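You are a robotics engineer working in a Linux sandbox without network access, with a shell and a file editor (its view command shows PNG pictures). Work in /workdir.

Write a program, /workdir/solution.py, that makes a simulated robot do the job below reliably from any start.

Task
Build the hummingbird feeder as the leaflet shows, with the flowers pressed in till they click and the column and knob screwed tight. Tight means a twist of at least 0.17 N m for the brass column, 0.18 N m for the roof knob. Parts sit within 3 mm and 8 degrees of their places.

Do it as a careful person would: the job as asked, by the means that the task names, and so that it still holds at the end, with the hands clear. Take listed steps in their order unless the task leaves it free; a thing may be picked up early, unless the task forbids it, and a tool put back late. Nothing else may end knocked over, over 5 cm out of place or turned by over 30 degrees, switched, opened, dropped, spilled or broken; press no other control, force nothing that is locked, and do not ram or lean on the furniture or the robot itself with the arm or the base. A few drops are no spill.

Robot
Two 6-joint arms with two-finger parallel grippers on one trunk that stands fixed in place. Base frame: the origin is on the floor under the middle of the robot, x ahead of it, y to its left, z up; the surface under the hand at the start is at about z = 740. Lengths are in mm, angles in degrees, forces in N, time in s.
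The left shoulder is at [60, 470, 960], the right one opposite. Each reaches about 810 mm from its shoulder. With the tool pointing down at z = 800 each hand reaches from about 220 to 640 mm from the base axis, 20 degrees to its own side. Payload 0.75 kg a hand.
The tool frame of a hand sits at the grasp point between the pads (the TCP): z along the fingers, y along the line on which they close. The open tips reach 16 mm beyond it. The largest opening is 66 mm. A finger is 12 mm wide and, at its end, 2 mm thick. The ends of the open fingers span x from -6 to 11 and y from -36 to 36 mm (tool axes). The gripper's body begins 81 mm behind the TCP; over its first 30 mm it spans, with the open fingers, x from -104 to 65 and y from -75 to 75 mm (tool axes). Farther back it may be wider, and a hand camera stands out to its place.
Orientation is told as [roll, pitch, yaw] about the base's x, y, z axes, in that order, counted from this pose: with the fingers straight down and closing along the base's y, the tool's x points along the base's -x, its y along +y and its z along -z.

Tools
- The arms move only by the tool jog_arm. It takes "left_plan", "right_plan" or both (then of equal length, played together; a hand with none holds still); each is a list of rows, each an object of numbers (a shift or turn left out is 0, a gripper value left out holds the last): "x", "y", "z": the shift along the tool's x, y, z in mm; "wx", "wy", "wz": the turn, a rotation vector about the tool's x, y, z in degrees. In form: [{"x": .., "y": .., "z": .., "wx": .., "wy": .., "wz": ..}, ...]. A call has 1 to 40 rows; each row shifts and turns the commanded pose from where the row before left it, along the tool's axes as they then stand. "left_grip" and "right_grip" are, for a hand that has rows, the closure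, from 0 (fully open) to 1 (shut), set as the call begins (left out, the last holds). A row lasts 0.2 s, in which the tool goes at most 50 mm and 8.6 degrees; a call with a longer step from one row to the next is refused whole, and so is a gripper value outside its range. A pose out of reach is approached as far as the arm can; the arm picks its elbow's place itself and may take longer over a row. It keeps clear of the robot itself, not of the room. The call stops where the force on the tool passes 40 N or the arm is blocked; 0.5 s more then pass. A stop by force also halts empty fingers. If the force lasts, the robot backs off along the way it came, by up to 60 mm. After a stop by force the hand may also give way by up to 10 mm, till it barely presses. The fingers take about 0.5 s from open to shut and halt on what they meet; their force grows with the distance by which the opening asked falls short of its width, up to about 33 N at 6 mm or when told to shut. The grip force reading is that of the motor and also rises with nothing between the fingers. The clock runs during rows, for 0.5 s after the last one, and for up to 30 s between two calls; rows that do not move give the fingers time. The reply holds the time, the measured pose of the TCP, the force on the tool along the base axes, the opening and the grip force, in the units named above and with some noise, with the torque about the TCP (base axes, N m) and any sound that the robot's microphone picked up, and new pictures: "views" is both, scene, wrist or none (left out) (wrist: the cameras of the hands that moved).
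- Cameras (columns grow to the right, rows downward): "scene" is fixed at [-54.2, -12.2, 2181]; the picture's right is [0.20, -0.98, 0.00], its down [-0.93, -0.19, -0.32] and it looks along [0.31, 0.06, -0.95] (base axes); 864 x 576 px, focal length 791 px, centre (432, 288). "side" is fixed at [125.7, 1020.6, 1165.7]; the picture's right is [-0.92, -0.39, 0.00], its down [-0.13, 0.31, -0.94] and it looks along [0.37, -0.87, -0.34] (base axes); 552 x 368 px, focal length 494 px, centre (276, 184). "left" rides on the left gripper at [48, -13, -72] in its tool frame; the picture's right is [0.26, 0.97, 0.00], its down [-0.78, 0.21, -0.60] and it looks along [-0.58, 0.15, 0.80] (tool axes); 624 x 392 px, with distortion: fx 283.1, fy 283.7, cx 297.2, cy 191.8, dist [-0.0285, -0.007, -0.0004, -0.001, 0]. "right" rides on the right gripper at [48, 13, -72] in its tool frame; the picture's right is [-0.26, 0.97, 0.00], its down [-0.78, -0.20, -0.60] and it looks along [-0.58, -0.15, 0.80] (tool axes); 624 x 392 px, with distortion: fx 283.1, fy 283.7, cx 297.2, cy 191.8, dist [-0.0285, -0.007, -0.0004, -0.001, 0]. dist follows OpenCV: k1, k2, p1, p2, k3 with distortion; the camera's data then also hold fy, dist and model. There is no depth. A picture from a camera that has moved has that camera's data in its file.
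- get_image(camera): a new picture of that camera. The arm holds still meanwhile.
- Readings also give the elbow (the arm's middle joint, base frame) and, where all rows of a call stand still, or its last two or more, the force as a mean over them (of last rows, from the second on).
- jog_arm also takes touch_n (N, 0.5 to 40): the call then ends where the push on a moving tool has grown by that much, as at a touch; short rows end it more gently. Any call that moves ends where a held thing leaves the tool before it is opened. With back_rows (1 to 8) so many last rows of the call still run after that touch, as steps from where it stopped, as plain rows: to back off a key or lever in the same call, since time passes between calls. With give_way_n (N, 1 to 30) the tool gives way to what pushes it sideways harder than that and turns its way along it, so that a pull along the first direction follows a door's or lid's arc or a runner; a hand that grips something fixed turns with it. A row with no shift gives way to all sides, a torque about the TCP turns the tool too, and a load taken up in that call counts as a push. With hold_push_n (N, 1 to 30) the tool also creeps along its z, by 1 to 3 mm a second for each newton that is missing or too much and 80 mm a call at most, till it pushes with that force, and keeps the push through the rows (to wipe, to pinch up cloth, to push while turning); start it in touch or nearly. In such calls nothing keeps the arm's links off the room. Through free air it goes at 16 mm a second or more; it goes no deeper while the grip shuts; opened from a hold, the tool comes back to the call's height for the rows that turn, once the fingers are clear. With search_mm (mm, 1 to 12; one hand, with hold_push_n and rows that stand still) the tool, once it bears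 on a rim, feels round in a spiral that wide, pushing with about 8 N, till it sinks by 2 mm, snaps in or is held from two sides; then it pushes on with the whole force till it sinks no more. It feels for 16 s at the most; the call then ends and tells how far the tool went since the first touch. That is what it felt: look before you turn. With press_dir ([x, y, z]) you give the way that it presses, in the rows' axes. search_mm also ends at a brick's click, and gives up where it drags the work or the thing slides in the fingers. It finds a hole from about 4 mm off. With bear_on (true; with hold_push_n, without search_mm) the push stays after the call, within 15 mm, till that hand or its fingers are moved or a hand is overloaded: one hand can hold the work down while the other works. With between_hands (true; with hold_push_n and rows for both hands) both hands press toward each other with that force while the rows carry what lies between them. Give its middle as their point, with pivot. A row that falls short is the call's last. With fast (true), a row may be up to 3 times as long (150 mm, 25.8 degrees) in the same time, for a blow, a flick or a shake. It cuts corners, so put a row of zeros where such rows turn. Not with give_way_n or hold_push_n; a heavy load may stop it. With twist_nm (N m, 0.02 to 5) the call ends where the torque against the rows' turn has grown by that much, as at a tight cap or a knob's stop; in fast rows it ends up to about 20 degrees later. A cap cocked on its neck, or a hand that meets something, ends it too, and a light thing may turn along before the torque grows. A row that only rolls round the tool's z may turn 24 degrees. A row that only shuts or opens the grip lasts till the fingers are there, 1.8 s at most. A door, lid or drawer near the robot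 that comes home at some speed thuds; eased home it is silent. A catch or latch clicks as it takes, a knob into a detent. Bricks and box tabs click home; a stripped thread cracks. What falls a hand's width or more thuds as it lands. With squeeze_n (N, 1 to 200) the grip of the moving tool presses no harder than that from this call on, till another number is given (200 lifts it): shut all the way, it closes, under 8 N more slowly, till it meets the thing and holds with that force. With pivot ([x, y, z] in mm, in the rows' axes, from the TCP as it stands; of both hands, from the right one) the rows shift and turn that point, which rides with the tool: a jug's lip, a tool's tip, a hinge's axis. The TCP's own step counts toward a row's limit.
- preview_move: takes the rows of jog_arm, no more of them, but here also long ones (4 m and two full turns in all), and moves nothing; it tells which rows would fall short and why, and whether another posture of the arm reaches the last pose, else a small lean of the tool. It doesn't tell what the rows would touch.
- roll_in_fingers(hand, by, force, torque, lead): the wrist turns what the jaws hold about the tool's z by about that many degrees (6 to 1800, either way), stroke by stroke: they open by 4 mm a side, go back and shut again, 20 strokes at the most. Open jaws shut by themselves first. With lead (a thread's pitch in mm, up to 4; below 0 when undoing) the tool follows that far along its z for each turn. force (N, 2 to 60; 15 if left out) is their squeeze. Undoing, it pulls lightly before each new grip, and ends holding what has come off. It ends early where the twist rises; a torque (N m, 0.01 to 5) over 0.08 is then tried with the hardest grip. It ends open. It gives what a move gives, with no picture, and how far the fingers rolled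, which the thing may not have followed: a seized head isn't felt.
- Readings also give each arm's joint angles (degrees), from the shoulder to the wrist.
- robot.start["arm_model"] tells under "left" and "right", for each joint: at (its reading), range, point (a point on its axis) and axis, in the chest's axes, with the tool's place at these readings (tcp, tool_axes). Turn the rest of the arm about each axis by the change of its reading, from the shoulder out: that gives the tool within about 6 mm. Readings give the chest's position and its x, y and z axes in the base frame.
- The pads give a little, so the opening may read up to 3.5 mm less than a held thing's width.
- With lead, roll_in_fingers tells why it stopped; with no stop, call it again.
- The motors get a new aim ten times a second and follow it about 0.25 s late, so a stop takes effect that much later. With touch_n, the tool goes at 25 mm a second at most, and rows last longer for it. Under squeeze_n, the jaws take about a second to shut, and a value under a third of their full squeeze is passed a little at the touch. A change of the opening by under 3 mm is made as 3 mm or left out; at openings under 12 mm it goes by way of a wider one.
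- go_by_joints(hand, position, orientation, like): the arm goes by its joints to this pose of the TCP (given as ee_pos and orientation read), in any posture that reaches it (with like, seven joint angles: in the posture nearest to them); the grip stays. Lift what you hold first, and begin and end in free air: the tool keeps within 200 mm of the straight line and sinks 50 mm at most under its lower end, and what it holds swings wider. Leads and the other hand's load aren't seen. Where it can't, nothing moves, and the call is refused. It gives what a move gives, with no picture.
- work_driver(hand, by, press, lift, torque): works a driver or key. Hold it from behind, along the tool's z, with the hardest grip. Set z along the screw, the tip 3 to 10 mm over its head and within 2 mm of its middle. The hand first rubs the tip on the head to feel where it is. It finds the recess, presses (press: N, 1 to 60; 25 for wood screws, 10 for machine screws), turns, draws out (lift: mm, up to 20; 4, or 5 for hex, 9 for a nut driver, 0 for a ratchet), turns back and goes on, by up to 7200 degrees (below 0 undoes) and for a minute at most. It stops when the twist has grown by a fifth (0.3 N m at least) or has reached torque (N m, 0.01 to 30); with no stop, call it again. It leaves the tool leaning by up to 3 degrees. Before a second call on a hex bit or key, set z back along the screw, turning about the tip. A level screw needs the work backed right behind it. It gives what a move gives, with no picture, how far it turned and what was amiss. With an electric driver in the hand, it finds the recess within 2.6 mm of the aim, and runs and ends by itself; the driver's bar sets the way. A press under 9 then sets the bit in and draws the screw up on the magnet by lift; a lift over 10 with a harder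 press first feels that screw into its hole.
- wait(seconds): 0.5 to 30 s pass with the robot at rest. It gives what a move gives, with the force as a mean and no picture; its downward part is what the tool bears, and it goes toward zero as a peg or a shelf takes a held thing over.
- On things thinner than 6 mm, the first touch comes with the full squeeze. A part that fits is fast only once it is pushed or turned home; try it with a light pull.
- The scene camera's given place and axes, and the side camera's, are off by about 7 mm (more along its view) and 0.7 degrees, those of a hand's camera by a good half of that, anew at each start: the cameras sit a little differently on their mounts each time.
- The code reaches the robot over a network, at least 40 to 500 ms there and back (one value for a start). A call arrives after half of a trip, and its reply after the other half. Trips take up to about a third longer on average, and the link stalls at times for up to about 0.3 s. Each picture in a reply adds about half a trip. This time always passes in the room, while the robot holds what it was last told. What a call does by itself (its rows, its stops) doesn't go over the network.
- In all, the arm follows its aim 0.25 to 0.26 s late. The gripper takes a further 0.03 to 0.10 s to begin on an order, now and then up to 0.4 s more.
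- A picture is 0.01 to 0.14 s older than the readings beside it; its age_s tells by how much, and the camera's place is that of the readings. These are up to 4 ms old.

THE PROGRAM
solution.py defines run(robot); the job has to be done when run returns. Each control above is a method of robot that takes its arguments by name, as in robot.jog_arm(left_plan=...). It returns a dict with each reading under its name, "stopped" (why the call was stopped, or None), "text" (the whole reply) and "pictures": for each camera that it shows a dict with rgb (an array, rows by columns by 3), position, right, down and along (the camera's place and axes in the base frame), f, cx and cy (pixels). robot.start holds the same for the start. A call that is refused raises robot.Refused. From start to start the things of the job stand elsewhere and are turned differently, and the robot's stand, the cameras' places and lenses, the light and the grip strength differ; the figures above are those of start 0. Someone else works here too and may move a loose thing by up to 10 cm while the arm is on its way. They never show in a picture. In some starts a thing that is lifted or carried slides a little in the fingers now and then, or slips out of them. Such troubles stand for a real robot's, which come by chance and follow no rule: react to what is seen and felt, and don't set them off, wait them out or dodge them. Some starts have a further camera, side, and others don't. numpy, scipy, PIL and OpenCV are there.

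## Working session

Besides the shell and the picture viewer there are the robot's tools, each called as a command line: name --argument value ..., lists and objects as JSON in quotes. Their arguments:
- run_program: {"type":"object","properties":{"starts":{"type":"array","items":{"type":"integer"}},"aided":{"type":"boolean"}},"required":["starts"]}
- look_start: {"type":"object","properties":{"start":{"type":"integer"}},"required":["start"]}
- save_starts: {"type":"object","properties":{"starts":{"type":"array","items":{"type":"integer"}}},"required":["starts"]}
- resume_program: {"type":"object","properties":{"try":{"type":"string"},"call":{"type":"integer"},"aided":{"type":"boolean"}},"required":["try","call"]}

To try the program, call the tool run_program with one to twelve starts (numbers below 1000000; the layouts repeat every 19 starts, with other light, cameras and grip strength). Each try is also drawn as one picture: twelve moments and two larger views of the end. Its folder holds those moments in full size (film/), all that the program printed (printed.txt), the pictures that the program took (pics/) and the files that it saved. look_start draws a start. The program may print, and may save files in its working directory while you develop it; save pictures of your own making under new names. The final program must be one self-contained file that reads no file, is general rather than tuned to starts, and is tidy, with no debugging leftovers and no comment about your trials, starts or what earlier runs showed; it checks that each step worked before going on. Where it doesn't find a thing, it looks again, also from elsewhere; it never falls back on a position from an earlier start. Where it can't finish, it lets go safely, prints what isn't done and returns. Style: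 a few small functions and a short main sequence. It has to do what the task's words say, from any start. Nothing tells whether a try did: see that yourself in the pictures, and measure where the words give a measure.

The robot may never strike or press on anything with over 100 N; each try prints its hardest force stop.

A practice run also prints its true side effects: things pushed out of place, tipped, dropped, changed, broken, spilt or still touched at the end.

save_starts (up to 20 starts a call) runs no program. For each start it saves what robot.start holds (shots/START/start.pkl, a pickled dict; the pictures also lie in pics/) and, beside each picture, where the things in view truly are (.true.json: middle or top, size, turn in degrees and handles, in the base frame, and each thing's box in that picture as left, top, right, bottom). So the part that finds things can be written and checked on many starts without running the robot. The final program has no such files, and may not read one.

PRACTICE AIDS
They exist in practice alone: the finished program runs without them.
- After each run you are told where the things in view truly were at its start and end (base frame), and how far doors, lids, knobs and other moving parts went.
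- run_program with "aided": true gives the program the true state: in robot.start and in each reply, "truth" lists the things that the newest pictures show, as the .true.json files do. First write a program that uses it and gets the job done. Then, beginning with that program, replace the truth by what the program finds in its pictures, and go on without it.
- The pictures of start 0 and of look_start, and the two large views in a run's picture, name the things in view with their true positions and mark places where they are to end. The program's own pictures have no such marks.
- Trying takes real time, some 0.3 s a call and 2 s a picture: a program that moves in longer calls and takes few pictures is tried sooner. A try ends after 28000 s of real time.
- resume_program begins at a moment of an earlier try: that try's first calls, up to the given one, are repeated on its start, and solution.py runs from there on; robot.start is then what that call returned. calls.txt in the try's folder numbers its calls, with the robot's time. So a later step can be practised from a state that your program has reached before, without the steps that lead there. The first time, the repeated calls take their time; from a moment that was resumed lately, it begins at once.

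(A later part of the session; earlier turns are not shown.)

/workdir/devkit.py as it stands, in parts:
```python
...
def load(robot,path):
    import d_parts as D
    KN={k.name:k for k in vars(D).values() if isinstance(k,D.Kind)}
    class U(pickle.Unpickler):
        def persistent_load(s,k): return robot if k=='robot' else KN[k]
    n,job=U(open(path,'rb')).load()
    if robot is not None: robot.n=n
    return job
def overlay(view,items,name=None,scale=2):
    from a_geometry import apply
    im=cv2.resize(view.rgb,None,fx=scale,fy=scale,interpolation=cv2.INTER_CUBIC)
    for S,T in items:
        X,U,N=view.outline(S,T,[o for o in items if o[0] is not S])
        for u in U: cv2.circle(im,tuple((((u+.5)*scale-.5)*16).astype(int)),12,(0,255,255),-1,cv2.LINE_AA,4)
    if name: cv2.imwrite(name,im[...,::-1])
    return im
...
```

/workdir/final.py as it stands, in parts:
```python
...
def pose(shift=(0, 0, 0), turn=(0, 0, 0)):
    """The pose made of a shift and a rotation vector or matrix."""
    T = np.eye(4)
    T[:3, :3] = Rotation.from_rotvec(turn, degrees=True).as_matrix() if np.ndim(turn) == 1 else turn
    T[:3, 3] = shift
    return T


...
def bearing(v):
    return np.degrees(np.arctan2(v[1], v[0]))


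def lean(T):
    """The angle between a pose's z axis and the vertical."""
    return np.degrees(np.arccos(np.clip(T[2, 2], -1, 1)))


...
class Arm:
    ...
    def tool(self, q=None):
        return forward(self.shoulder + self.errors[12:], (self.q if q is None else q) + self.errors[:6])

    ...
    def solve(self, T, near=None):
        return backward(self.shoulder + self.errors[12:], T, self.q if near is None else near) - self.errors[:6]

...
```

```bash
cd /workdir; cat > t28.py <<'EOF'
from devkit import *
from h_build import *
ims=[]
for f in sys.argv[1:]:
    job=load(None,f);V=job.shots;arm=V[0].arm
    part=job.built[-1];built=job.built[:-1]
    H=V[0].tool@arm.hold
    print(f,part.kind.name,H[:3,3],job.foot.pose[:3,3],round(lean(H),1),bearing(H[:,0])%90,bearing(job.foot.pose[:,0])%90)
    ims.append(np.hstack([overlay(v,[(p.kind.solids,p.pose) for p in built]+[(part.kind.solids,H)],scale=1.5)[:520,150:810] for v in V]))
cv2.imwrite('v/m.png',np.vstack(ims)[...,::-1])
EOF
python t28.py runs/044_start13/state_5.pkl runs/044_start6/state_5.pkl
```

```text
runs/044_start13/state_5.pkl basin [352.17 139.5  929.25] [351.16 135.51 739.38] 0.1 39.08842766080687 43.129152424088474
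runs/044_start6/state_5.pkl basin [338.75  33.38 924.02] [337.3   35.21 739.37] 0.3 48.226246423786705 46.01413426679122
```

View /workdir/v/m.png

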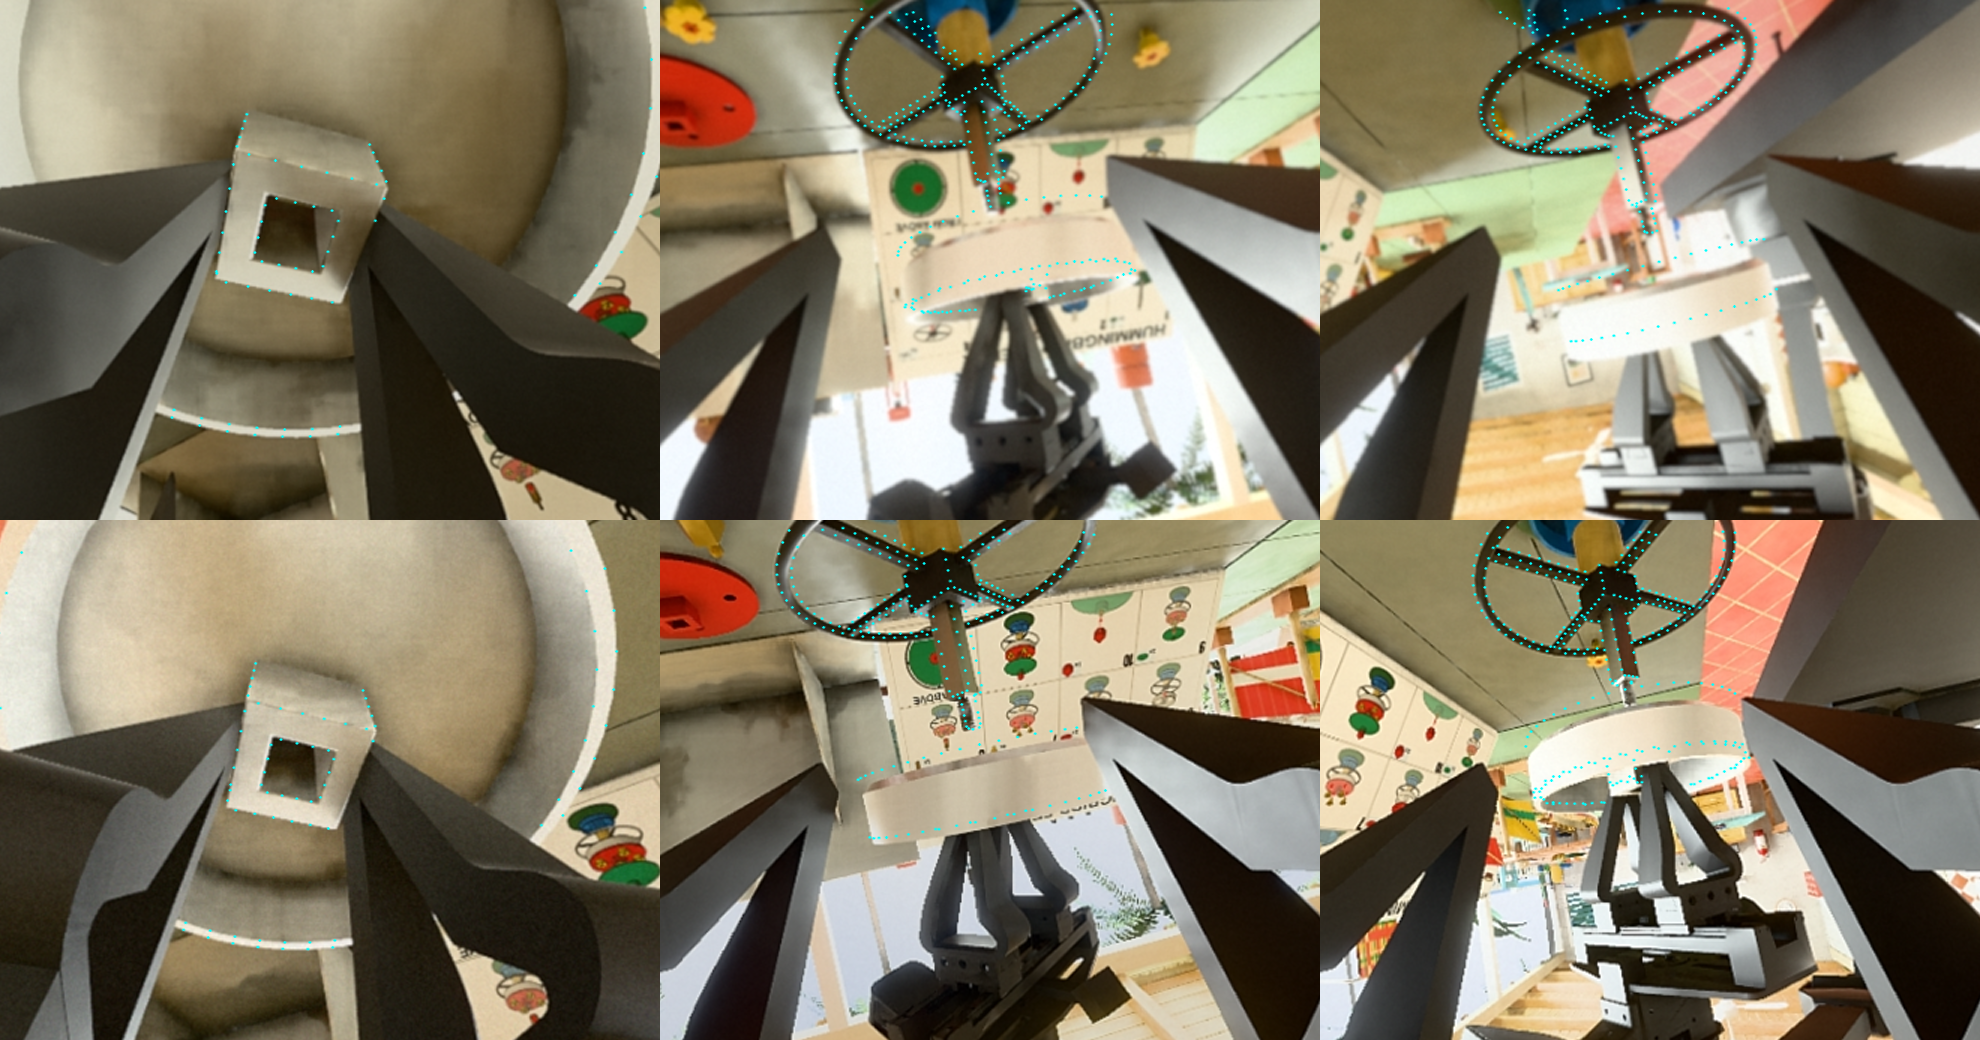

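```bash
cd /workdir; cat > t29.py <<'EOF'
from devkit import *
from h_build import *
for r in sorted(glob.glob('runs/044*')):
    out=[]
    for k in (2,3,4,5,6,7,11,13,14):
        try: job=load(None,f'{r}/state_{k}.pkl')
        except Exception: break
        V=job.shots
        if len(V)==3: out.append(str((V[2].others[0][1]-V[0].tool)[:3,3].round(1)))
    print(r[9:],' '.join(out))
EOF
python t29.py | cut -c1-200
```

```text
start10 [-1.2  0.   6.7] [-2.3 -0.1 -3.6] [-1.8 -0.3 -2.8] [-2.  -0.4 -1.8] [ 0.6 -0.4 -6.1] [-0.2  0.6 -0.3] [-0.2  0.7  1.1] [-0.4  0.4  3.7] [-1.2  0.6 -1. ]
start11 [-0.3 -0.9 -0.8] [-1.  -0.1 -2.5] [-0.6 -0.8  6.4] [-1.8  0.3  2.4] [ 0.3 -1.7  0.7] [ 0.2 -0.7 -4.2] [-1.3 -0.1  2. ] [-0.   1.1  1.4]
start12 [ 0.6 -0.5 -0.5] [-0.  -2.1  1.3] [-1.   0.7 -3.6] [-1.4  0.4 -3.2] [ 0.2 -0.2 -5.1] [-1.3  0.  -4.6]
start13 [-2.7  0.9 -2.6] [ 0.3 -0.6 -1. ] [-1.7  0.2 -4.1] [ 0.6 -1.8  6.4] [ 0.4 -1.2 -6.2] [-0.2 -1.8  1.5] [ 0.2  0.2 -4.2] [0.3 2.  1.4] [-0.4  2.2  2.4]
start15 [-1.2 -0.2 -3.5] [-0.9 -0.9 -4.6] [-0.3 -0.3  3.9] [-0.2 -0.8 -5.2] [-0.1  0.5  1.7] [-0.5  0.9  0.2] [0.  1.1 0.7] [-0.7 -0.6  3.2] [-0.7  0.7 -0.8]
start17 
start18 [-1.6  2.3 -3.2] [-0.2 -0.1 -2.8] [-1.9  0.7 -3.7] [-1.2  0.6 -3.8] [ 0.1  0.6 -2.4] [1.2 2.2 1.4] [0.5 1.9 0.7] [-0.3 -0.   2.9] [-1.9  1.7  3.9]
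start19 [-1.1  1.4 -4. ] [-1.9  1.3 -4.5] [-1.7  0.3 -0.5] [-1.9  0.5 -4.4] [-1.9  1.5 -3.9] [0.5 2.3 2.6] [ 0.9  1.5 -0.4] [0.  1.7 1. ]
start33 [-1.4  0.3 -4.6] [ 0.1 -0.1  1.9] [-1.  -1.7 -0.4] [ 0.2  0.4 -0.2] [-0.4 -0.3 -6. ] [-0.1  1.1  2.4] [0.6 1.9 4.2] [-0.9  0.3  2.9] [0.4 1.5 2.5]
start6 [ 0.8 -1.8 -0.5] [ 0.1 -0.4 -4. ] [-0.3 -0.   0. ] [-0.3  0.1  3.8] [-0.9 -0.4  2.3] [-1.5 -0.  -4.4] [0.1 0.2 0.8] [-1.3 -1.1  2.5] [-0.5  1.2  2. ]
start8 [-1.5  1.9 -3.9] [-2.4  1.7 -4.1] [-0.6 -1.   1. ] [0.6 0.7 2.9] [-0.1 -0.1  2.5] [ 0.3 -0.2 -5.6] [ 1.   0.7 -3.9] [ 1.2  0.7 -1. ] [0.8 1.2 3.8]
start9 [-1.2 -0.3 -4.2] [-1.4  0.7 -3.8] [-1.1 -0.8 -4.2] [-0.5 -0.  -5.2] [-0.1 -0.4 -1.3] [-1.   0.3 -0.9] [-0.6  0.7  1.4] [-1.1 -0.1  1.6] [0.8 1.1 0.6]
```

```bash
cd /workdir; cat > t29.py <<'EOF'
from devkit import *
from h_build import *
for r in ('runs/044_start6','runs/044_start9','runs/044_start13'):
    tr=np.loadtxt(r+'/trace.txt')
    for k in (3,4,5,6):
        job=load(None,f'{r}/state_{k}.pkl');V=job.shots;arm=V[0].arm
        mine=tr[tr[:,1]==(arm.side=='left')]
        i=np.abs(mine[:,2:8]-V[0].q).sum(1).argmin()
        z=lambda q:(arm.tool(q)-V[0].tool)[:3,3].round(1)
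        print(r[9:],k,int(mine[i,0]),'end of travel',z(mine[i,2:8]),'obs1',(V[1].others[0][1]-V[0].tool)[:3,3].round(1),'obs2',(V[2].others[0][1]-V[0].tool)[:3,3].round(1),'aim',z(mine[i,8:14]),(mine[i,8:14]-mine[i,2:8]).round(1),'dq',(arm.solve(V[2].others[0][1])-V[0].q).round(2))
EOF
python t29.py | cut -c1-230
```

```text
start6 3 182 end of travel [ 0.5 -0.9  0.7] obs1 [ 0.1 -0.7 -2. ] obs2 [ 0.1 -0.4 -4. ] aim [-0.9 -1.8 -7.3] [-0.4  0.8  0.   0.7 -0.3 -0.5] dq [-0.14  0.5  -0.18  0.48  0.02 -0.29]
start6 4 227 end of travel [ 0.5 -0.5  1.1] obs1 [-0.1 -0.1 -0.2] obs2 [-0.3 -0.   0. ] aim [-0.5 -0.9  6.5] [-0.2 -0.7  0.1  0.2 -0.1 -0.2] dq [-0.03  0.06 -0.11  0.01  0.16 -0.04]
start6 5 673 end of travel [ 0.4 -0.2  0.5] obs1 [-0.2 -0.1  1.8] obs2 [-0.3  0.1  3.8] aim [-4.5 -2.3 18.3] [-0.5 -2.6  1.1 -0.3 -1.  -0. ] dq [-0.01 -0.4  -0.03 -0.04  0.12 -0.03]
start6 6 758 end of travel [-0.1  0.4  1.1] obs1 [-0.7 -0.2  0.4] obs2 [-0.9 -0.4  2.3] aim [-1.5 -0.7 16.7] [ 0.  -2.1  1.   0.2 -0.7  0.2] dq [ 0.1  -0.43  0.36 -0.14 -0.13  0.  ]
start9 3 198 end of travel [-0.1  1.2  1.2] obs1 [-0.7  0.6 -1.8] obs2 [-1.4  0.7 -3.8] aim [-2.6  1.4 -6.5] [ 0.1  0.5  0.7  0.6 -0.5 -0.2] dq [ 0.14  0.35  0.16  0.13 -0.07  0.12]
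start9 4 236 end of travel [-0.1 -0.9  1.4] obs1 [-0.8 -0.5 -2.2] obs2 [-1.1 -0.8 -4.2] aim [ 0.6  0.  -9.1] [ 0.1  0.6  0.7 -0.1 -0.8 -0.1] dq [-0.14  0.4   0.    0.05 -0.07 -0.16]
start9 5 279 end of travel [-0.1 -0.6  0.8] obs1 [-0.7 -0.1 -2.6] obs2 [-0.5 -0.  -5.2] aim [ 0.1 -1.1 -7. ] [-0.   0.8 -0.   0.1 -0.2 -0.6] dq [-0.05  0.41  0.14  0.04 -0.09 -0.14]
start9 6 375 end of travel [-0.1  0.5  0.2] obs1 [-0.1 -0.1 -0.8] obs2 [-0.1 -0.4 -1.3] aim [-1.2 -0.6  4.9] [-0.2 -0.9  0.7  0.5 -0.3 -0.2] dq [-0.06  0.    0.24  0.11 -0.14 -0.07]
start13 3 185 end of travel [0.4 0.6 0.7] obs1 [ 0.3  0.  -0.4] obs2 [ 0.3 -0.6 -1. ] aim [-0.5 -0.5  9.4] [-0.1 -1.5  1.4  0.5 -1.1 -0.1] dq [-0.06  0.02  0.11  0.06  0.01  0.02]
start13 4 226 end of travel [-0.4 -0.5  0.2] obs1 [-1.2 -0.  -2.7] obs2 [-1.7  0.2 -4.1] aim [-0.6 -1.7 -7.5] [-0.2  0.9  0.1  0.1 -0.3  0.1] dq [-0.12  0.17  0.53 -0.06 -0.33 -0.14]
start13 5 1638 end of travel [-0.4 -0.7 -0.1] obs1 [ 0.4 -1.8  4.2] obs2 [ 0.6 -1.8  6.4] aim [ 0.6 -6.9  1.3] [-0.1  0.4 -0.9 -0.7 -0.3  0.4] dq [-0.1  -0.48 -0.52  0.02  0.16 -0.19]
start13 6 1685 end of travel [0.6 0.3 0.7] obs1 [ 0.3 -0.3 -2.1] obs2 [ 0.4 -1.2 -6.2] aim [ 0.2  0.6 -9.6] [-0.1  0.7  0.3  0.5 -0.6  0.4] dq [-0.09  0.31  0.41  0.04 -0.22 -0.03]
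```

```bash
cd /workdir && ls && wc -l src/*.py
```

```text
__pycache__
arm.py
build.py
core.py
dev.py
devkit.py
dump.py
ed.py
exp.py
final.py
fn.sh
geo.py
gfit.py
lg.sh
lib0.py
mont.py
old
pics
pk.py
plot.py
pv.py
runs
shots
solution.py
src
start0
sw.py
t1.py
t10.py
t11.py
t12.py
t13.py
t14.py
t15.py
t16.py
t17.py
t18.py
t19.py
t2.py
t20.py
t21.py
t22.py
t23.py
t24.py
t25.py
t26.py
t27.py
t28.py
t29.py
t3.py
t4.py
t5.py
t6.py
t7.py
t8.py
t9.py
v
  196 src/a_geometry.py
  268 src/b_vision.py
  195 src/c_arm.py
   86 src/d_parts.py
  188 src/d_search.py
  202 src/e_paths.py
  208 src/f_job.py
  225 src/g_steps.py
  184 src/h_build.py
 1752 total
```

```bash
cd /workdir && cat src/a_geometry.py src/b_vision.py
```

```text
"""Builds the hummingbird feeder with two arms. Lengths are in mm, angles in degrees, poses are 4 x 4 matrices."""
import contextlib
import copy
import functools
import itertools
import operator

import cv2
import numpy as np
from numpy.linalg import inv, norm
from scipy.ndimage import maximum_filter
from scipy.sparse import coo_matrix
from scipy.sparse.csgraph import connected_components
from scipy.spatial import ConvexHull, cKDTree
from scipy.spatial.transform import Rotation

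TABLE = 740.0
UP = np.array([0, 0, 1.0])
HERE = np.eye(4)
DOWN = np.diag([-1.0, 1, -1, 1])
first = operator.itemgetter(0)


class Trouble(Exception):
    """A step did not work."""


class NoWay(Trouble):
    """A move was not begun."""


# ---------------------------------------------------------------- poses

def pose(shift=(0, 0, 0), turn=(0, 0, 0)):
    """The pose made of a shift and a rotation vector or matrix."""
    T = np.eye(4)
    T[:3, :3] = Rotation.from_rotvec(turn, degrees=True).as_matrix() if np.ndim(turn) == 1 else turn
    T[:3, 3] = shift
    return T


def spin(axis, angle):
    """The turn about the x, y or z axis."""
    i, j = {'x': (1, 2), 'y': (2, 0), 'z': (0, 1)}[axis]
    T = np.eye(4)
    T[i, i] = T[j, j] = np.cos(np.radians(angle))
    T[j, i] = np.sin(np.radians(angle))
    T[i, j] = -T[j, i]
    return T


def lift(height):
    return pose(UP * height)


def twist(T):
    """The shift and the rotation vector of a pose, as six numbers."""
    return np.r_[T[:3, 3], Rotation.from_matrix(T[:3, :3]).as_rotvec(degrees=True)]


def untwist(x):
    return pose(x[:3], x[3:])


def apply(T, points):
    return np.asarray(points) @ T[:3, :3].T + T[:3, 3]


def unit(v):
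    return v / (norm(v, axis=-1, keepdims=True) + 1e-12)


def wrap(angle, period=360):
    return (angle + period / 2) % period - period / 2


def bearing(v):
    return np.degrees(np.arctan2(v[1], v[0]))


def lean(T):
    """The angle between a pose's z axis and the vertical."""
    return np.degrees(np.arccos(np.clip(T[2, 2], -1, 1)))


def between(A, B, step=10.0):
    """Poses along the straight way from A to B."""
    x = twist(inv(A) @ B)
    n = int(max(norm(x[:3]) / step, norm(x[3:]) / 4)) + 1
    return [A @ untwist(x * k / n) for k in range(1, n + 1)]


# ---------------------------------------------------------------- shapes

def ring(radius, z, n, at=(0, 0)):
    a = (np.arange(n) + .5) * 2 * np.pi / n
    return np.c_[at[0] + radius * np.cos(a), at[1] + radius * np.sin(a), np.full(n, float(z))]


def line(a, b, n):
    """Points of a straight edge, each with its direction."""
    return np.c_[a + np.outer((np.arange(n) + .5) / n, b - a), np.tile(unit(b - a), (n, 1))]


class Lump:
    """A convex body, perhaps with a hole, that hides what lies behind it."""

    def __init__(self, corners, hole=None):
        planes = ConvexHull(corners).equations
        self.planes = planes[np.unique(planes.round(4), axis=0, return_index=True)[1]]
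        self.hole = hole
        self.fixed = np.zeros((0, 6))

    def edges(self, eye):
        return self.fixed

    def span(self, points, rays, grow):
        """How far along each ray it enters and leaves the body."""
        room = grow - (points @ self.planes[:, :3].T + self.planes[:, 3])
        rate = rays @ self.planes[:, :3].T
        t = room / np.where(np.abs(rate) < 1e-9, 1e-9, rate)
        return np.where(rate <= -1e-9, t, -1e9).max(1), np.where(rate > -1e-9, t, 1e9).min(1)


class Solid(Lump):
    """An upright cone or prism. `show` names the edges to look for: bottom rim, top rim, walls."""

    def __init__(self, r0, z0, r1, z1, show='btw', sides=0, at=(0, 0), hole=None):
        self.ends, self.at, self.contour = ((r0, z0), (r1, z1)), np.array(at, float), 'w' in show and not sides
        corner = 1 / np.cos(np.pi / sides) if sides else 1
        low, high = (ring(r * corner, z, sides or 24, at) for r, z in self.ends)
        super().__init__(np.r_[low, high], hole)
        edges = [self.fixed] + ([hole.fixed] if hole else [])
        for rim, corners, (r, z) in zip('bt', (low, high), self.ends):
            if rim in show and sides:
                edges += [line(a, b, 2 + int(norm(a - b) / 6)) for a, b in zip(corners, np.roll(corners, 1, 0))]
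            elif rim in show:
                n = 10 + int(r * .7)
                edges.append(np.c_[ring(r, z, n, at), np.cross(UP, ring(1, 0, n))])
        if 'w' in show and sides:
            edges += [line(a, b, 2 + int(norm(a - b) / 7)) for a, b in zip(low, high)]
        self.fixed = np.concatenate(edges)
        profile = [(r0, z0), (r1, z1)] + [(0, z1)] * ('t' in show and not hole)
        self.skin = np.concatenate([ring(r, z, 3 + int(r * .9), at) for a, b in zip(profile, profile[1:])
                                    for r, z in np.linspace(a, b, 2 + int(norm(np.subtract(a, b)) / 9))])
        self.core = ring((r0 + r1) / 4 + (hole.ends[0][0] / 2 if hole else 0), (z0 + z1) / 2, 2 + int(r0 / 3), at)

    def edges(self, eye):
        (r0, z0), (r1, z1) = self.ends
        away = eye[:2] - self.at
        cos = (r0 + (r1 - r0) * (eye[2] - z0) / (z1 - z0)) / (norm(away) + 1e-9)
        if not self.contour or abs(cos) >= 1:
            return self.fixed
        sides = [np.array([np.cos(a), np.sin(a)]) for a in np.radians(bearing(away)) + np.arccos(cos) * np.array([-1, 1])]
        return np.concatenate([self.fixed] + [line(np.r_[self.at + r0 * u, z0], np.r_[self.at + r1 * u, z1], 6) for u in sides])


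class Placed:
    """A solid at a pose within a larger shape."""

    def __init__(self, solid, T):
        self.solid, self.pose, self.back = solid, T, inv(T)
        self.hole = solid.hole and Placed(solid.hole, T)
        self.skin, self.core = apply(T, solid.skin), apply(T, solid.core)

    def edges(self, eye):
        edges = self.solid.edges(apply(self.back, eye))
        return np.c_[apply(self.pose, edges[:, :3]), edges[:, 3:] @ self.back[:3, :3]]

    def span(self, points, rays, grow):
        return self.solid.span(apply(self.back, points), rays @ self.pose[:3, :3], grow)


def hidden(solids, points, eye, grow=-.2):
    """Which points the solids hide from the eye."""
    far = norm(eye - points, axis=1)
    rays = (eye - points) / far[:, None]
    out = np.zeros(len(points), bool)
    for solid in solids:
        enter, leave = solid.span(points, rays, grow)
        enter, leave = np.maximum(enter, .3), np.minimum(leave, far)
        hit = enter < leave
        if solid.hole:
            first, last = solid.hole.span(points, rays, .3 - min(grow, 0))
            hit &= (enter < first) | (leave > last)
        out |= hit
    return out


FINGER = [[(8, 0, 16), (8, 2, 16), (-1, 0, 16), (-1, 2, 16), (19.5, 5.5, -40), (19.5, 26.5, -40), (-29, 7.6, -62), (-29, 30, -62)],
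          [(x, y, z) for x, z in ((20, -40), (27, -44), (31, -51), (31, -58), (22, -80), (-20, -80), (-20, -60)) for y in (6.5, 36)]]
FINGER_EDGES = [((8.46, 2.74, 14), (16.35, 19.67, -25), 14), ((7.5, 0, 15.8), (0, -.1, 15.4), 4), ((-2.54, .17, 12), (-23.08, 5.91, -45), 14)]


def both_fingers(points, width):
    return [(np.array(points) + [0, width / 2, 0]) * [1, side, 1] for side in (-1, 1)]
from a_geometry import *  # BUILD


# ---------------------------------------------------------------- pictures

def camera_pose(picture):
    axes = np.array([picture['right'], picture['down'], picture['along']]).T
    return pose(picture['position'], Rotation.from_matrix(axes).as_matrix())


class View:
    """A picture of a hand's camera, freed of distortion, with the joint readings that go with it."""

    def __init__(self, arm, picture):
        self.focal, self.middle = np.array([picture['f'], picture['fy']]), np.array([picture['cx'], picture['cy']])
        self.size = np.array(picture['rgb'].shape[1::-1])
        self.lens = K = np.r_[np.c_[np.diag(self.focal), self.middle], [UP]]
        maps = cv2.initUndistortRectifyMap(K, np.array(picture['dist'], float), None, K, self.size.tolist(), cv2.CV_32F)
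        self.rgb = cv2.remap(picture['rgb'], *maps, cv2.INTER_CUBIC, borderMode=cv2.BORDER_REPLICATE)
        self.tone = cv2.GaussianBlur(np.sqrt(self.rgb.astype(np.float32) * 255), (0, 0), .6)
        self.arm, self.q = arm, backward(arm.shoulder, camera_pose(picture) @ inv(arm.stated_mount), arm.q)
        self.fingers = [Lump(c) for piece in FINGER for c in both_fingers(piece, arm.width)]
        self.others = []
        self.locate()

    def locate(self):
        self.tool = self.arm.tool(self.q)
        self.camera = self.tool @ self.arm.mount()
        self.eye = self.camera[:3, 3]

    def project(self, points):
        p = (points - self.eye) @ self.camera[:3, :3]
        return p[..., :2] / np.maximum(p[..., 2:], 1) * self.focal + self.middle

    def rays(self, pixels):
        """Directions in the camera's own axes."""
        return unit(np.c_[(pixels - self.middle) / self.focal, np.ones(len(pixels))])

    def sees(self, points, blockers=()):
        pixels = self.project(points)
        free = ((pixels > 4) & (pixels < self.size - 5)).all(1)
        for solids, T in [(self.fingers, self.tool), *self.others, *blockers]:
            free[free] = ~hidden(solids, apply(inv(T), points[free]), apply(inv(T), self.eye), grow=1.)
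        return free

    def clear(self):
        """1 for the pixels that the hands don't cover, else 0."""
        pixels = np.stack(np.meshgrid(*(np.arange(2., n, 4) for n in self.size)), -1)
        free = self.sees(apply(self.camera, 300 * self.rays(pixels.reshape(-1, 2)))).reshape(pixels.shape[:2])
        return cv2.erode(cv2.resize(np.float32(free), self.size.tolist(), interpolation=cv2.INTER_NEAREST), np.ones((9, 9)))

    def outline(self, solids, T, blockers=()):
        """The visible edge points of a shape at a pose, with their pixels and their normals in the picture."""
        eye = apply(inv(T), self.eye)
        edges = np.concatenate([solid.edges(eye) for solid in solids])
        edges = edges[~hidden(solids, edges[:, :3], eye)]
        edges = edges[self.sees(apply(T, edges[:, :3]), blockers)]
        pixels, normals = self.normals(edges, T)
        apart = np.unique(pixels // 4 @ [1, 1000], return_index=True)[1]
        return edges[apart, :3], pixels[apart], normals[apart]

    def normals(self, edges, T):
        pixels = self.project(apply(T, edges[:, :3]))
        along = unit(self.project(apply(T, edges[:, :3] + .1 * edges[:, 3:])) - pixels)
        return pixels, np.c_[-along[:, 1], along[:, 0]]

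    def slopes(self, pixels, normals, reach):
        """Steps along each normal, and how fast the picture changes at each of them."""
        steps = np.arange(-np.ceil(reach) - 1, np.ceil(reach) + 1.01, .5)
        grid = pixels[:, None] + steps[:, None] * normals[:, None]
        profile = sum(sample(self.tone, grid + k * normals[:, None, ::-1] * [1, -1]) for k in (-1, 0, 1)) / 3
        return steps[1:-1], norm(profile[:, 2:] - profile[:, :-2], axis=2)

    def nearest_edges(self, pixels, normals, sigma):
        """How far along each normal the likeliest edge of the picture lies, and a weight from 0 to 1."""
        steps, slope = self.slopes(pixels, normals, 2.5 * sigma)
        a, b, c = slope[:, :-2], slope[:, 1:-1], slope[:, 2:]
        peak = (b >= a) & (b > c)
        offset = steps[1:-1] + .25 * (a - c) / np.minimum(a - 2 * b + c, -1e-6) * peak
        weight = peak * b ** 2 / (b ** 2 + 36) * np.exp(-.5 * (offset / sigma) ** 2)
        best = np.arange(len(pixels)), weight.argmax(1)
        return offset[best], weight[best]

    def rates(self, points, pixels, normals, nudged):
        """How far each edge point moves along its normal when the shape takes these poses, each nudged by .01."""
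        return np.array([((self.project(apply(T, points)) - pixels) * normals).sum(1) / .01 for T in nudged])


def sample(image, pixels):
    return cv2.remap(image, pixels.astype(np.float32), None, cv2.INTER_LINEAR, borderMode=cv2.BORDER_REPLICATE)


def scan(solids, T, views, moves, blockers=()):
    """Tries small moves of a shape from the pose T; gives how far the one that meets the most edges stands out, and that move."""
    score, count, poses = np.zeros(len(moves)), 5, moves @ T
    for view in views:
        points, pixels, normals = view.outline(solids, T, blockers)
        if len(points):
            pixels = view.project(points @ poses[:, :3, :3].transpose(0, 2, 1) + poses[:, None, :3, 3])
            slope = norm(sample(view.tone, pixels + .7 * normals) - sample(view.tone, pixels - .7 * normals), axis=2)
            score += (slope / (slope + 14)).sum(1)
            count += len(points)
    return (score.max() - np.median(score)) / count, moves[score.argmax()]


@functools.cache
def shifts(reach, axes=(0, 1)):
    """A square grid of shifts along two axes."""
    steps = np.linspace(-reach, reach, max(21, reach * 4 // 3 + 1))
    moves = np.tile(HERE, (len(steps) ** 2, 1, 1))
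    moves[:, axes, 3] = list(itertools.product(steps, repeat=2))
    return moves


def adjust(shapes, views, place, spread, sigmas=(3, 2, 1.5, 1, 1), start=0):
    """Finds the numbers x that lay the shapes' edges on those of the pictures; also gives each shape's share of edges that match.

    place(x)[i][k] is the pose of shape k in view i. `spread` tells how far from zero each number may be.
    """
    x, spread = np.zeros(len(spread)) + start, np.array(spread, float)
    for sigma in sigmas:
        poses, nudged = place(x), [place(x + .01 * e) for e in np.eye(len(x))]
        stiffness, pull, matched = np.diag(spread ** -2), -x / spread ** 2, np.zeros((len(shapes), 2))
        for (i, view), (k, solids) in itertools.product(enumerate(views), enumerate(shapes)):
            points, pixels, normals = view.outline(solids, poses[i][k], [other for n, other in enumerate(zip(shapes, poses[i])) if n != k])
            if len(points):
                offset, weight = view.nearest_edges(pixels, normals, sigma)
                rates = view.rates(points, pixels, normals, [other[i][k] for other in nudged]) / sigma
                stiffness, pull = stiffness + rates * weight @ rates.T, pull + rates * weight @ offset / sigma
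                matched[k] += weight.sum(), len(weight)
        x = x + np.linalg.solve(stiffness, pull)
    return x, matched[:, 0] / (matched[:, 1] + 5)


def fit(solids, guess, pivot, views, spread, **options):
    """Fits one shape to the views; gives its score and its pose. The spread is told in the axes of the pivot."""
    offset = inv(pivot) @ guess
    x, scores = adjust([solids], views, lambda x: [[pivot @ untwist(x) @ offset]] * len(views), spread, **options)
    return scores[0], pivot @ untwist(x) @ offset


# ---------------------------------------------------------------- calibration

ERROR_SPREAD = np.array([1.2, .4, .4, 3.5, 2, 3] + [4, 4, 4, .35, .35, .35] + [3, 3, 3])


def features(view):
    """Directions and descriptors of a picture's distinct spots."""
    keys, marks = cv2.SIFT_create(contrastThreshold=.02).detectAndCompute(cv2.cvtColor(view.rgb, cv2.COLOR_RGB2GRAY), None)
    rays, mount = view.rays(np.array([key.pt for key in keys]) - .25), view.arm.mount()
    free = ~hidden(view.fingers, apply(mount, 300 * rays), mount[:3, 3], grow=4)
    return rays[free], np.sqrt(marks / marks.sum(1, keepdims=True))[free]


def matches(a, b):
    likeness = a @ b.T
    best, (second, first) = likeness.argmax(1), np.partition(likeness, -2, axis=1)[:, -2:].T
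    good = np.flatnonzero((likeness.argmax(0)[best] == np.arange(len(a))) & (1 - first < .6 * (1 - second)))
    return np.c_[good, best[good]]


def descend(residuals, x, spread, scales):
    """Robust least squares, with x drawn toward zero as its spread tells."""
    for scale in scales:
        r = residuals(x)
        rates = np.array([residuals(x + .01 * e) - r for e in np.eye(len(x))]) / .01
        weighted = rates / (scale ** 2 + r ** 2)
        x = x - np.linalg.solve(weighted @ rates.T + np.diag(spread ** -2), weighted @ r + x / spread ** 2)
    return x


def find_fingers(arm, views):
    """Sets a camera's mount by the open fingers, which all its views share; gives their misfit as a function of its errors."""
    still = copy.copy(views[0])
    still.tone = np.median([view.tone for view in views], 0)
    edges = np.concatenate([line(*ends, n) for a, b, n in FINGER_EDGES for ends in both_fingers([a, b], 66)])

    def seen(errors):
        still.camera = arm.stated_mount @ untwist(errors)
        still.eye = still.camera[:3, 3]
        return still.normals(edges, HERE)

    normals = seen(np.zeros(6))[1]
    grid = np.array(list(itertools.product(np.arange(-17, 17.1, .8), np.arange(-17, 17.1, .8), np.arange(-15, 16, 3))))
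    pixels = still.project(edges[:, :3] - (grid @ arm.stated_mount[:3, :3].T)[:, None])
    contrast = norm(sample(still.tone, pixels + 3 * normals) - sample(still.tone, pixels - 3 * normals), axis=2)
    errors = np.r_[grid[np.minimum(contrast, 120).sum(1).argmax()], 0, 0, 0]
    for sigma in (3, 2, 1.5, 1, 1, 1):
        pixels, normals = seen(errors)
        offset, weight = still.nearest_edges(pixels, normals, sigma)
        misfit = lambda e: (((seen(e)[0] - pixels) * normals).sum(1) - offset) * np.sqrt(weight)
        errors = descend(misfit, errors, ERROR_SPREAD[6:12], [sigma])
    arm.errors[6:12] = errors
    return misfit


def calibrate(arms, views):
    """Finds the errors of the joint readings, camera mounts and shoulders from spots that several pictures share."""
    misfits = [find_fingers(arm, [view for view in views if view.arm is arm]) for arm in arms]
    rays, marks = zip(*map(features, views))
    begins = np.cumsum([0] + [len(r) for r in rays])
    rays, owner = np.concatenate(rays), np.repeat(np.arange(len(views)), np.diff(begins))
    pairs = (matches(marks[i], marks[j]) + begins[[i, j]] for i, j in itertools.combinations(range(len(views)), 2))
    pairs = np.concatenate([p for p in pairs if len(p) >= 15])

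    def sight(x):
        for arm, errors in zip(arms, x.reshape(2, -1)):
            arm.errors = errors
        cameras = np.array([view.arm.tool(view.q) @ view.arm.mount() for view in views])[owner]
        return cameras[:, :3, 3], np.einsum('nij,nj->ni', cameras[:, :3, :3], rays)

    def pair_gaps(x):
        eyes, lines = sight(x)
        a, b = (np.cross(eyes[pairs[:, 1]] - eyes[pairs[:, 0]], lines[k]) for k in pairs.T)
        return views[0].focal[0] * (a * lines[pairs[:, 1]]).sum(1) / np.sqrt((a * a + b * b).sum(1))

    def track_gaps(x):
        eyes, lines = (a[used] for a in sight(x))
        across = np.eye(3) - lines[:, :, None] * lines[:, None]
        spots = np.linalg.solve((gather @ across.reshape(-1, 9)).reshape(-1, 3, 3) + 1e-9 * np.eye(3),
                                (gather @ np.einsum('nij,nj->ni', across, eyes))[..., None])[..., 0]
        return views[0].focal[0] * np.cross(unit(spots[track] - eyes), lines).ravel()

    def with_fingers(gaps):
        return lambda x: np.concatenate([gaps(x)] + [misfit(e[6:12]) for misfit, e in zip(misfits, x.reshape(2, -1))])

    spread = np.tile(ERROR_SPREAD, 2)
    x = descend(with_fingers(pair_gaps), np.concatenate([arm.errors for arm in arms]), spread, np.repeat([30, 20, 12, 8, 5, 3, 2, 1], 2))
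    good = pairs[np.abs(pair_gaps(x)) < 1]
    label = connected_components(coo_matrix((np.ones(len(good)), good.T), (len(rays),) * 2), directed=False)[1]
    used = np.flatnonzero(np.bincount(label)[label] >= 3)
    track = np.unique(label[used], return_inverse=True)[1]
    gather = coo_matrix((np.ones(len(used)), (track, np.arange(len(used))))).tocsr()
    gaps = track_gaps(descend(with_fingers(track_gaps), x, spread, [.5] * 5))
    for view in views:
        view.locate()
    print('calibration', len(pairs), len(good), len(used), np.median(np.abs(gaps)).round(3))  # DEV
    return len(good) > .25 * len(pairs) and np.median(np.abs(gaps)) < .3


# ---------------------------------------------------------------- the arms' geometry

ELBOW, FOREARM, HAND = np.array([59.55, 0, 300]), 300.0, 199.8
STRETCH = norm(ELBOW) + FOREARM
LOWEST, HIGHEST = np.array([-170, -100, 5, -170, -100, -170]), np.array([170, 67, 173, 170, 121, 170])


def forward(shoulder, q):
    elbow = pose(shoulder, HERE[:3, :3]) @ spin('z', q[0]) @ spin('y', q[1]) @ pose(ELBOW, HERE[:3, :3])
    T = elbow @ spin('y', q[2])
    T[:3, 3] += FOREARM * T[:3, 2]
    T = T @ spin('z', q[3]) @ spin('y', q[4]) @ spin('z', q[5])
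    T[:3, 3] += HAND * T[:3, 2]
    return T


def backward(shoulder, T, near):
    """The joint angles for a pose of the tool, with the wrist turned the way that is nearest to `near`."""
    wrist = T[:3, 3] - HAND * T[:3, 2] - shoulder
    far, upper, rake = norm(wrist), norm(ELBOW), np.arctan2(ELBOW[0], ELBOW[2])
    raised = np.arccos(min(1, (upper ** 2 + far ** 2 - FOREARM ** 2) / (2 * upper * far)))
    bent = np.arccos(min(1, (far ** 2 - upper ** 2 - FOREARM ** 2) / (2 * upper * FOREARM)))
    q = np.r_[bearing(wrist), np.degrees([np.arccos(wrist[2] / far) - raised - rake, bent + rake])]
    M = (spin('z', q[0]) @ spin('y', q[1] + q[2])).T @ T
    q = np.r_[q, bearing(M[:, 2]), lean(M), bearing(M[2, :2] * [-1, 1])]
    flipped = wrap(q * [1, 1, 1, 1, -1, 1] + [0, 0, 0, 180, 0, 180])
    return min(q, flipped, key=lambda option: np.abs(option - near)[3:5].sum())
```

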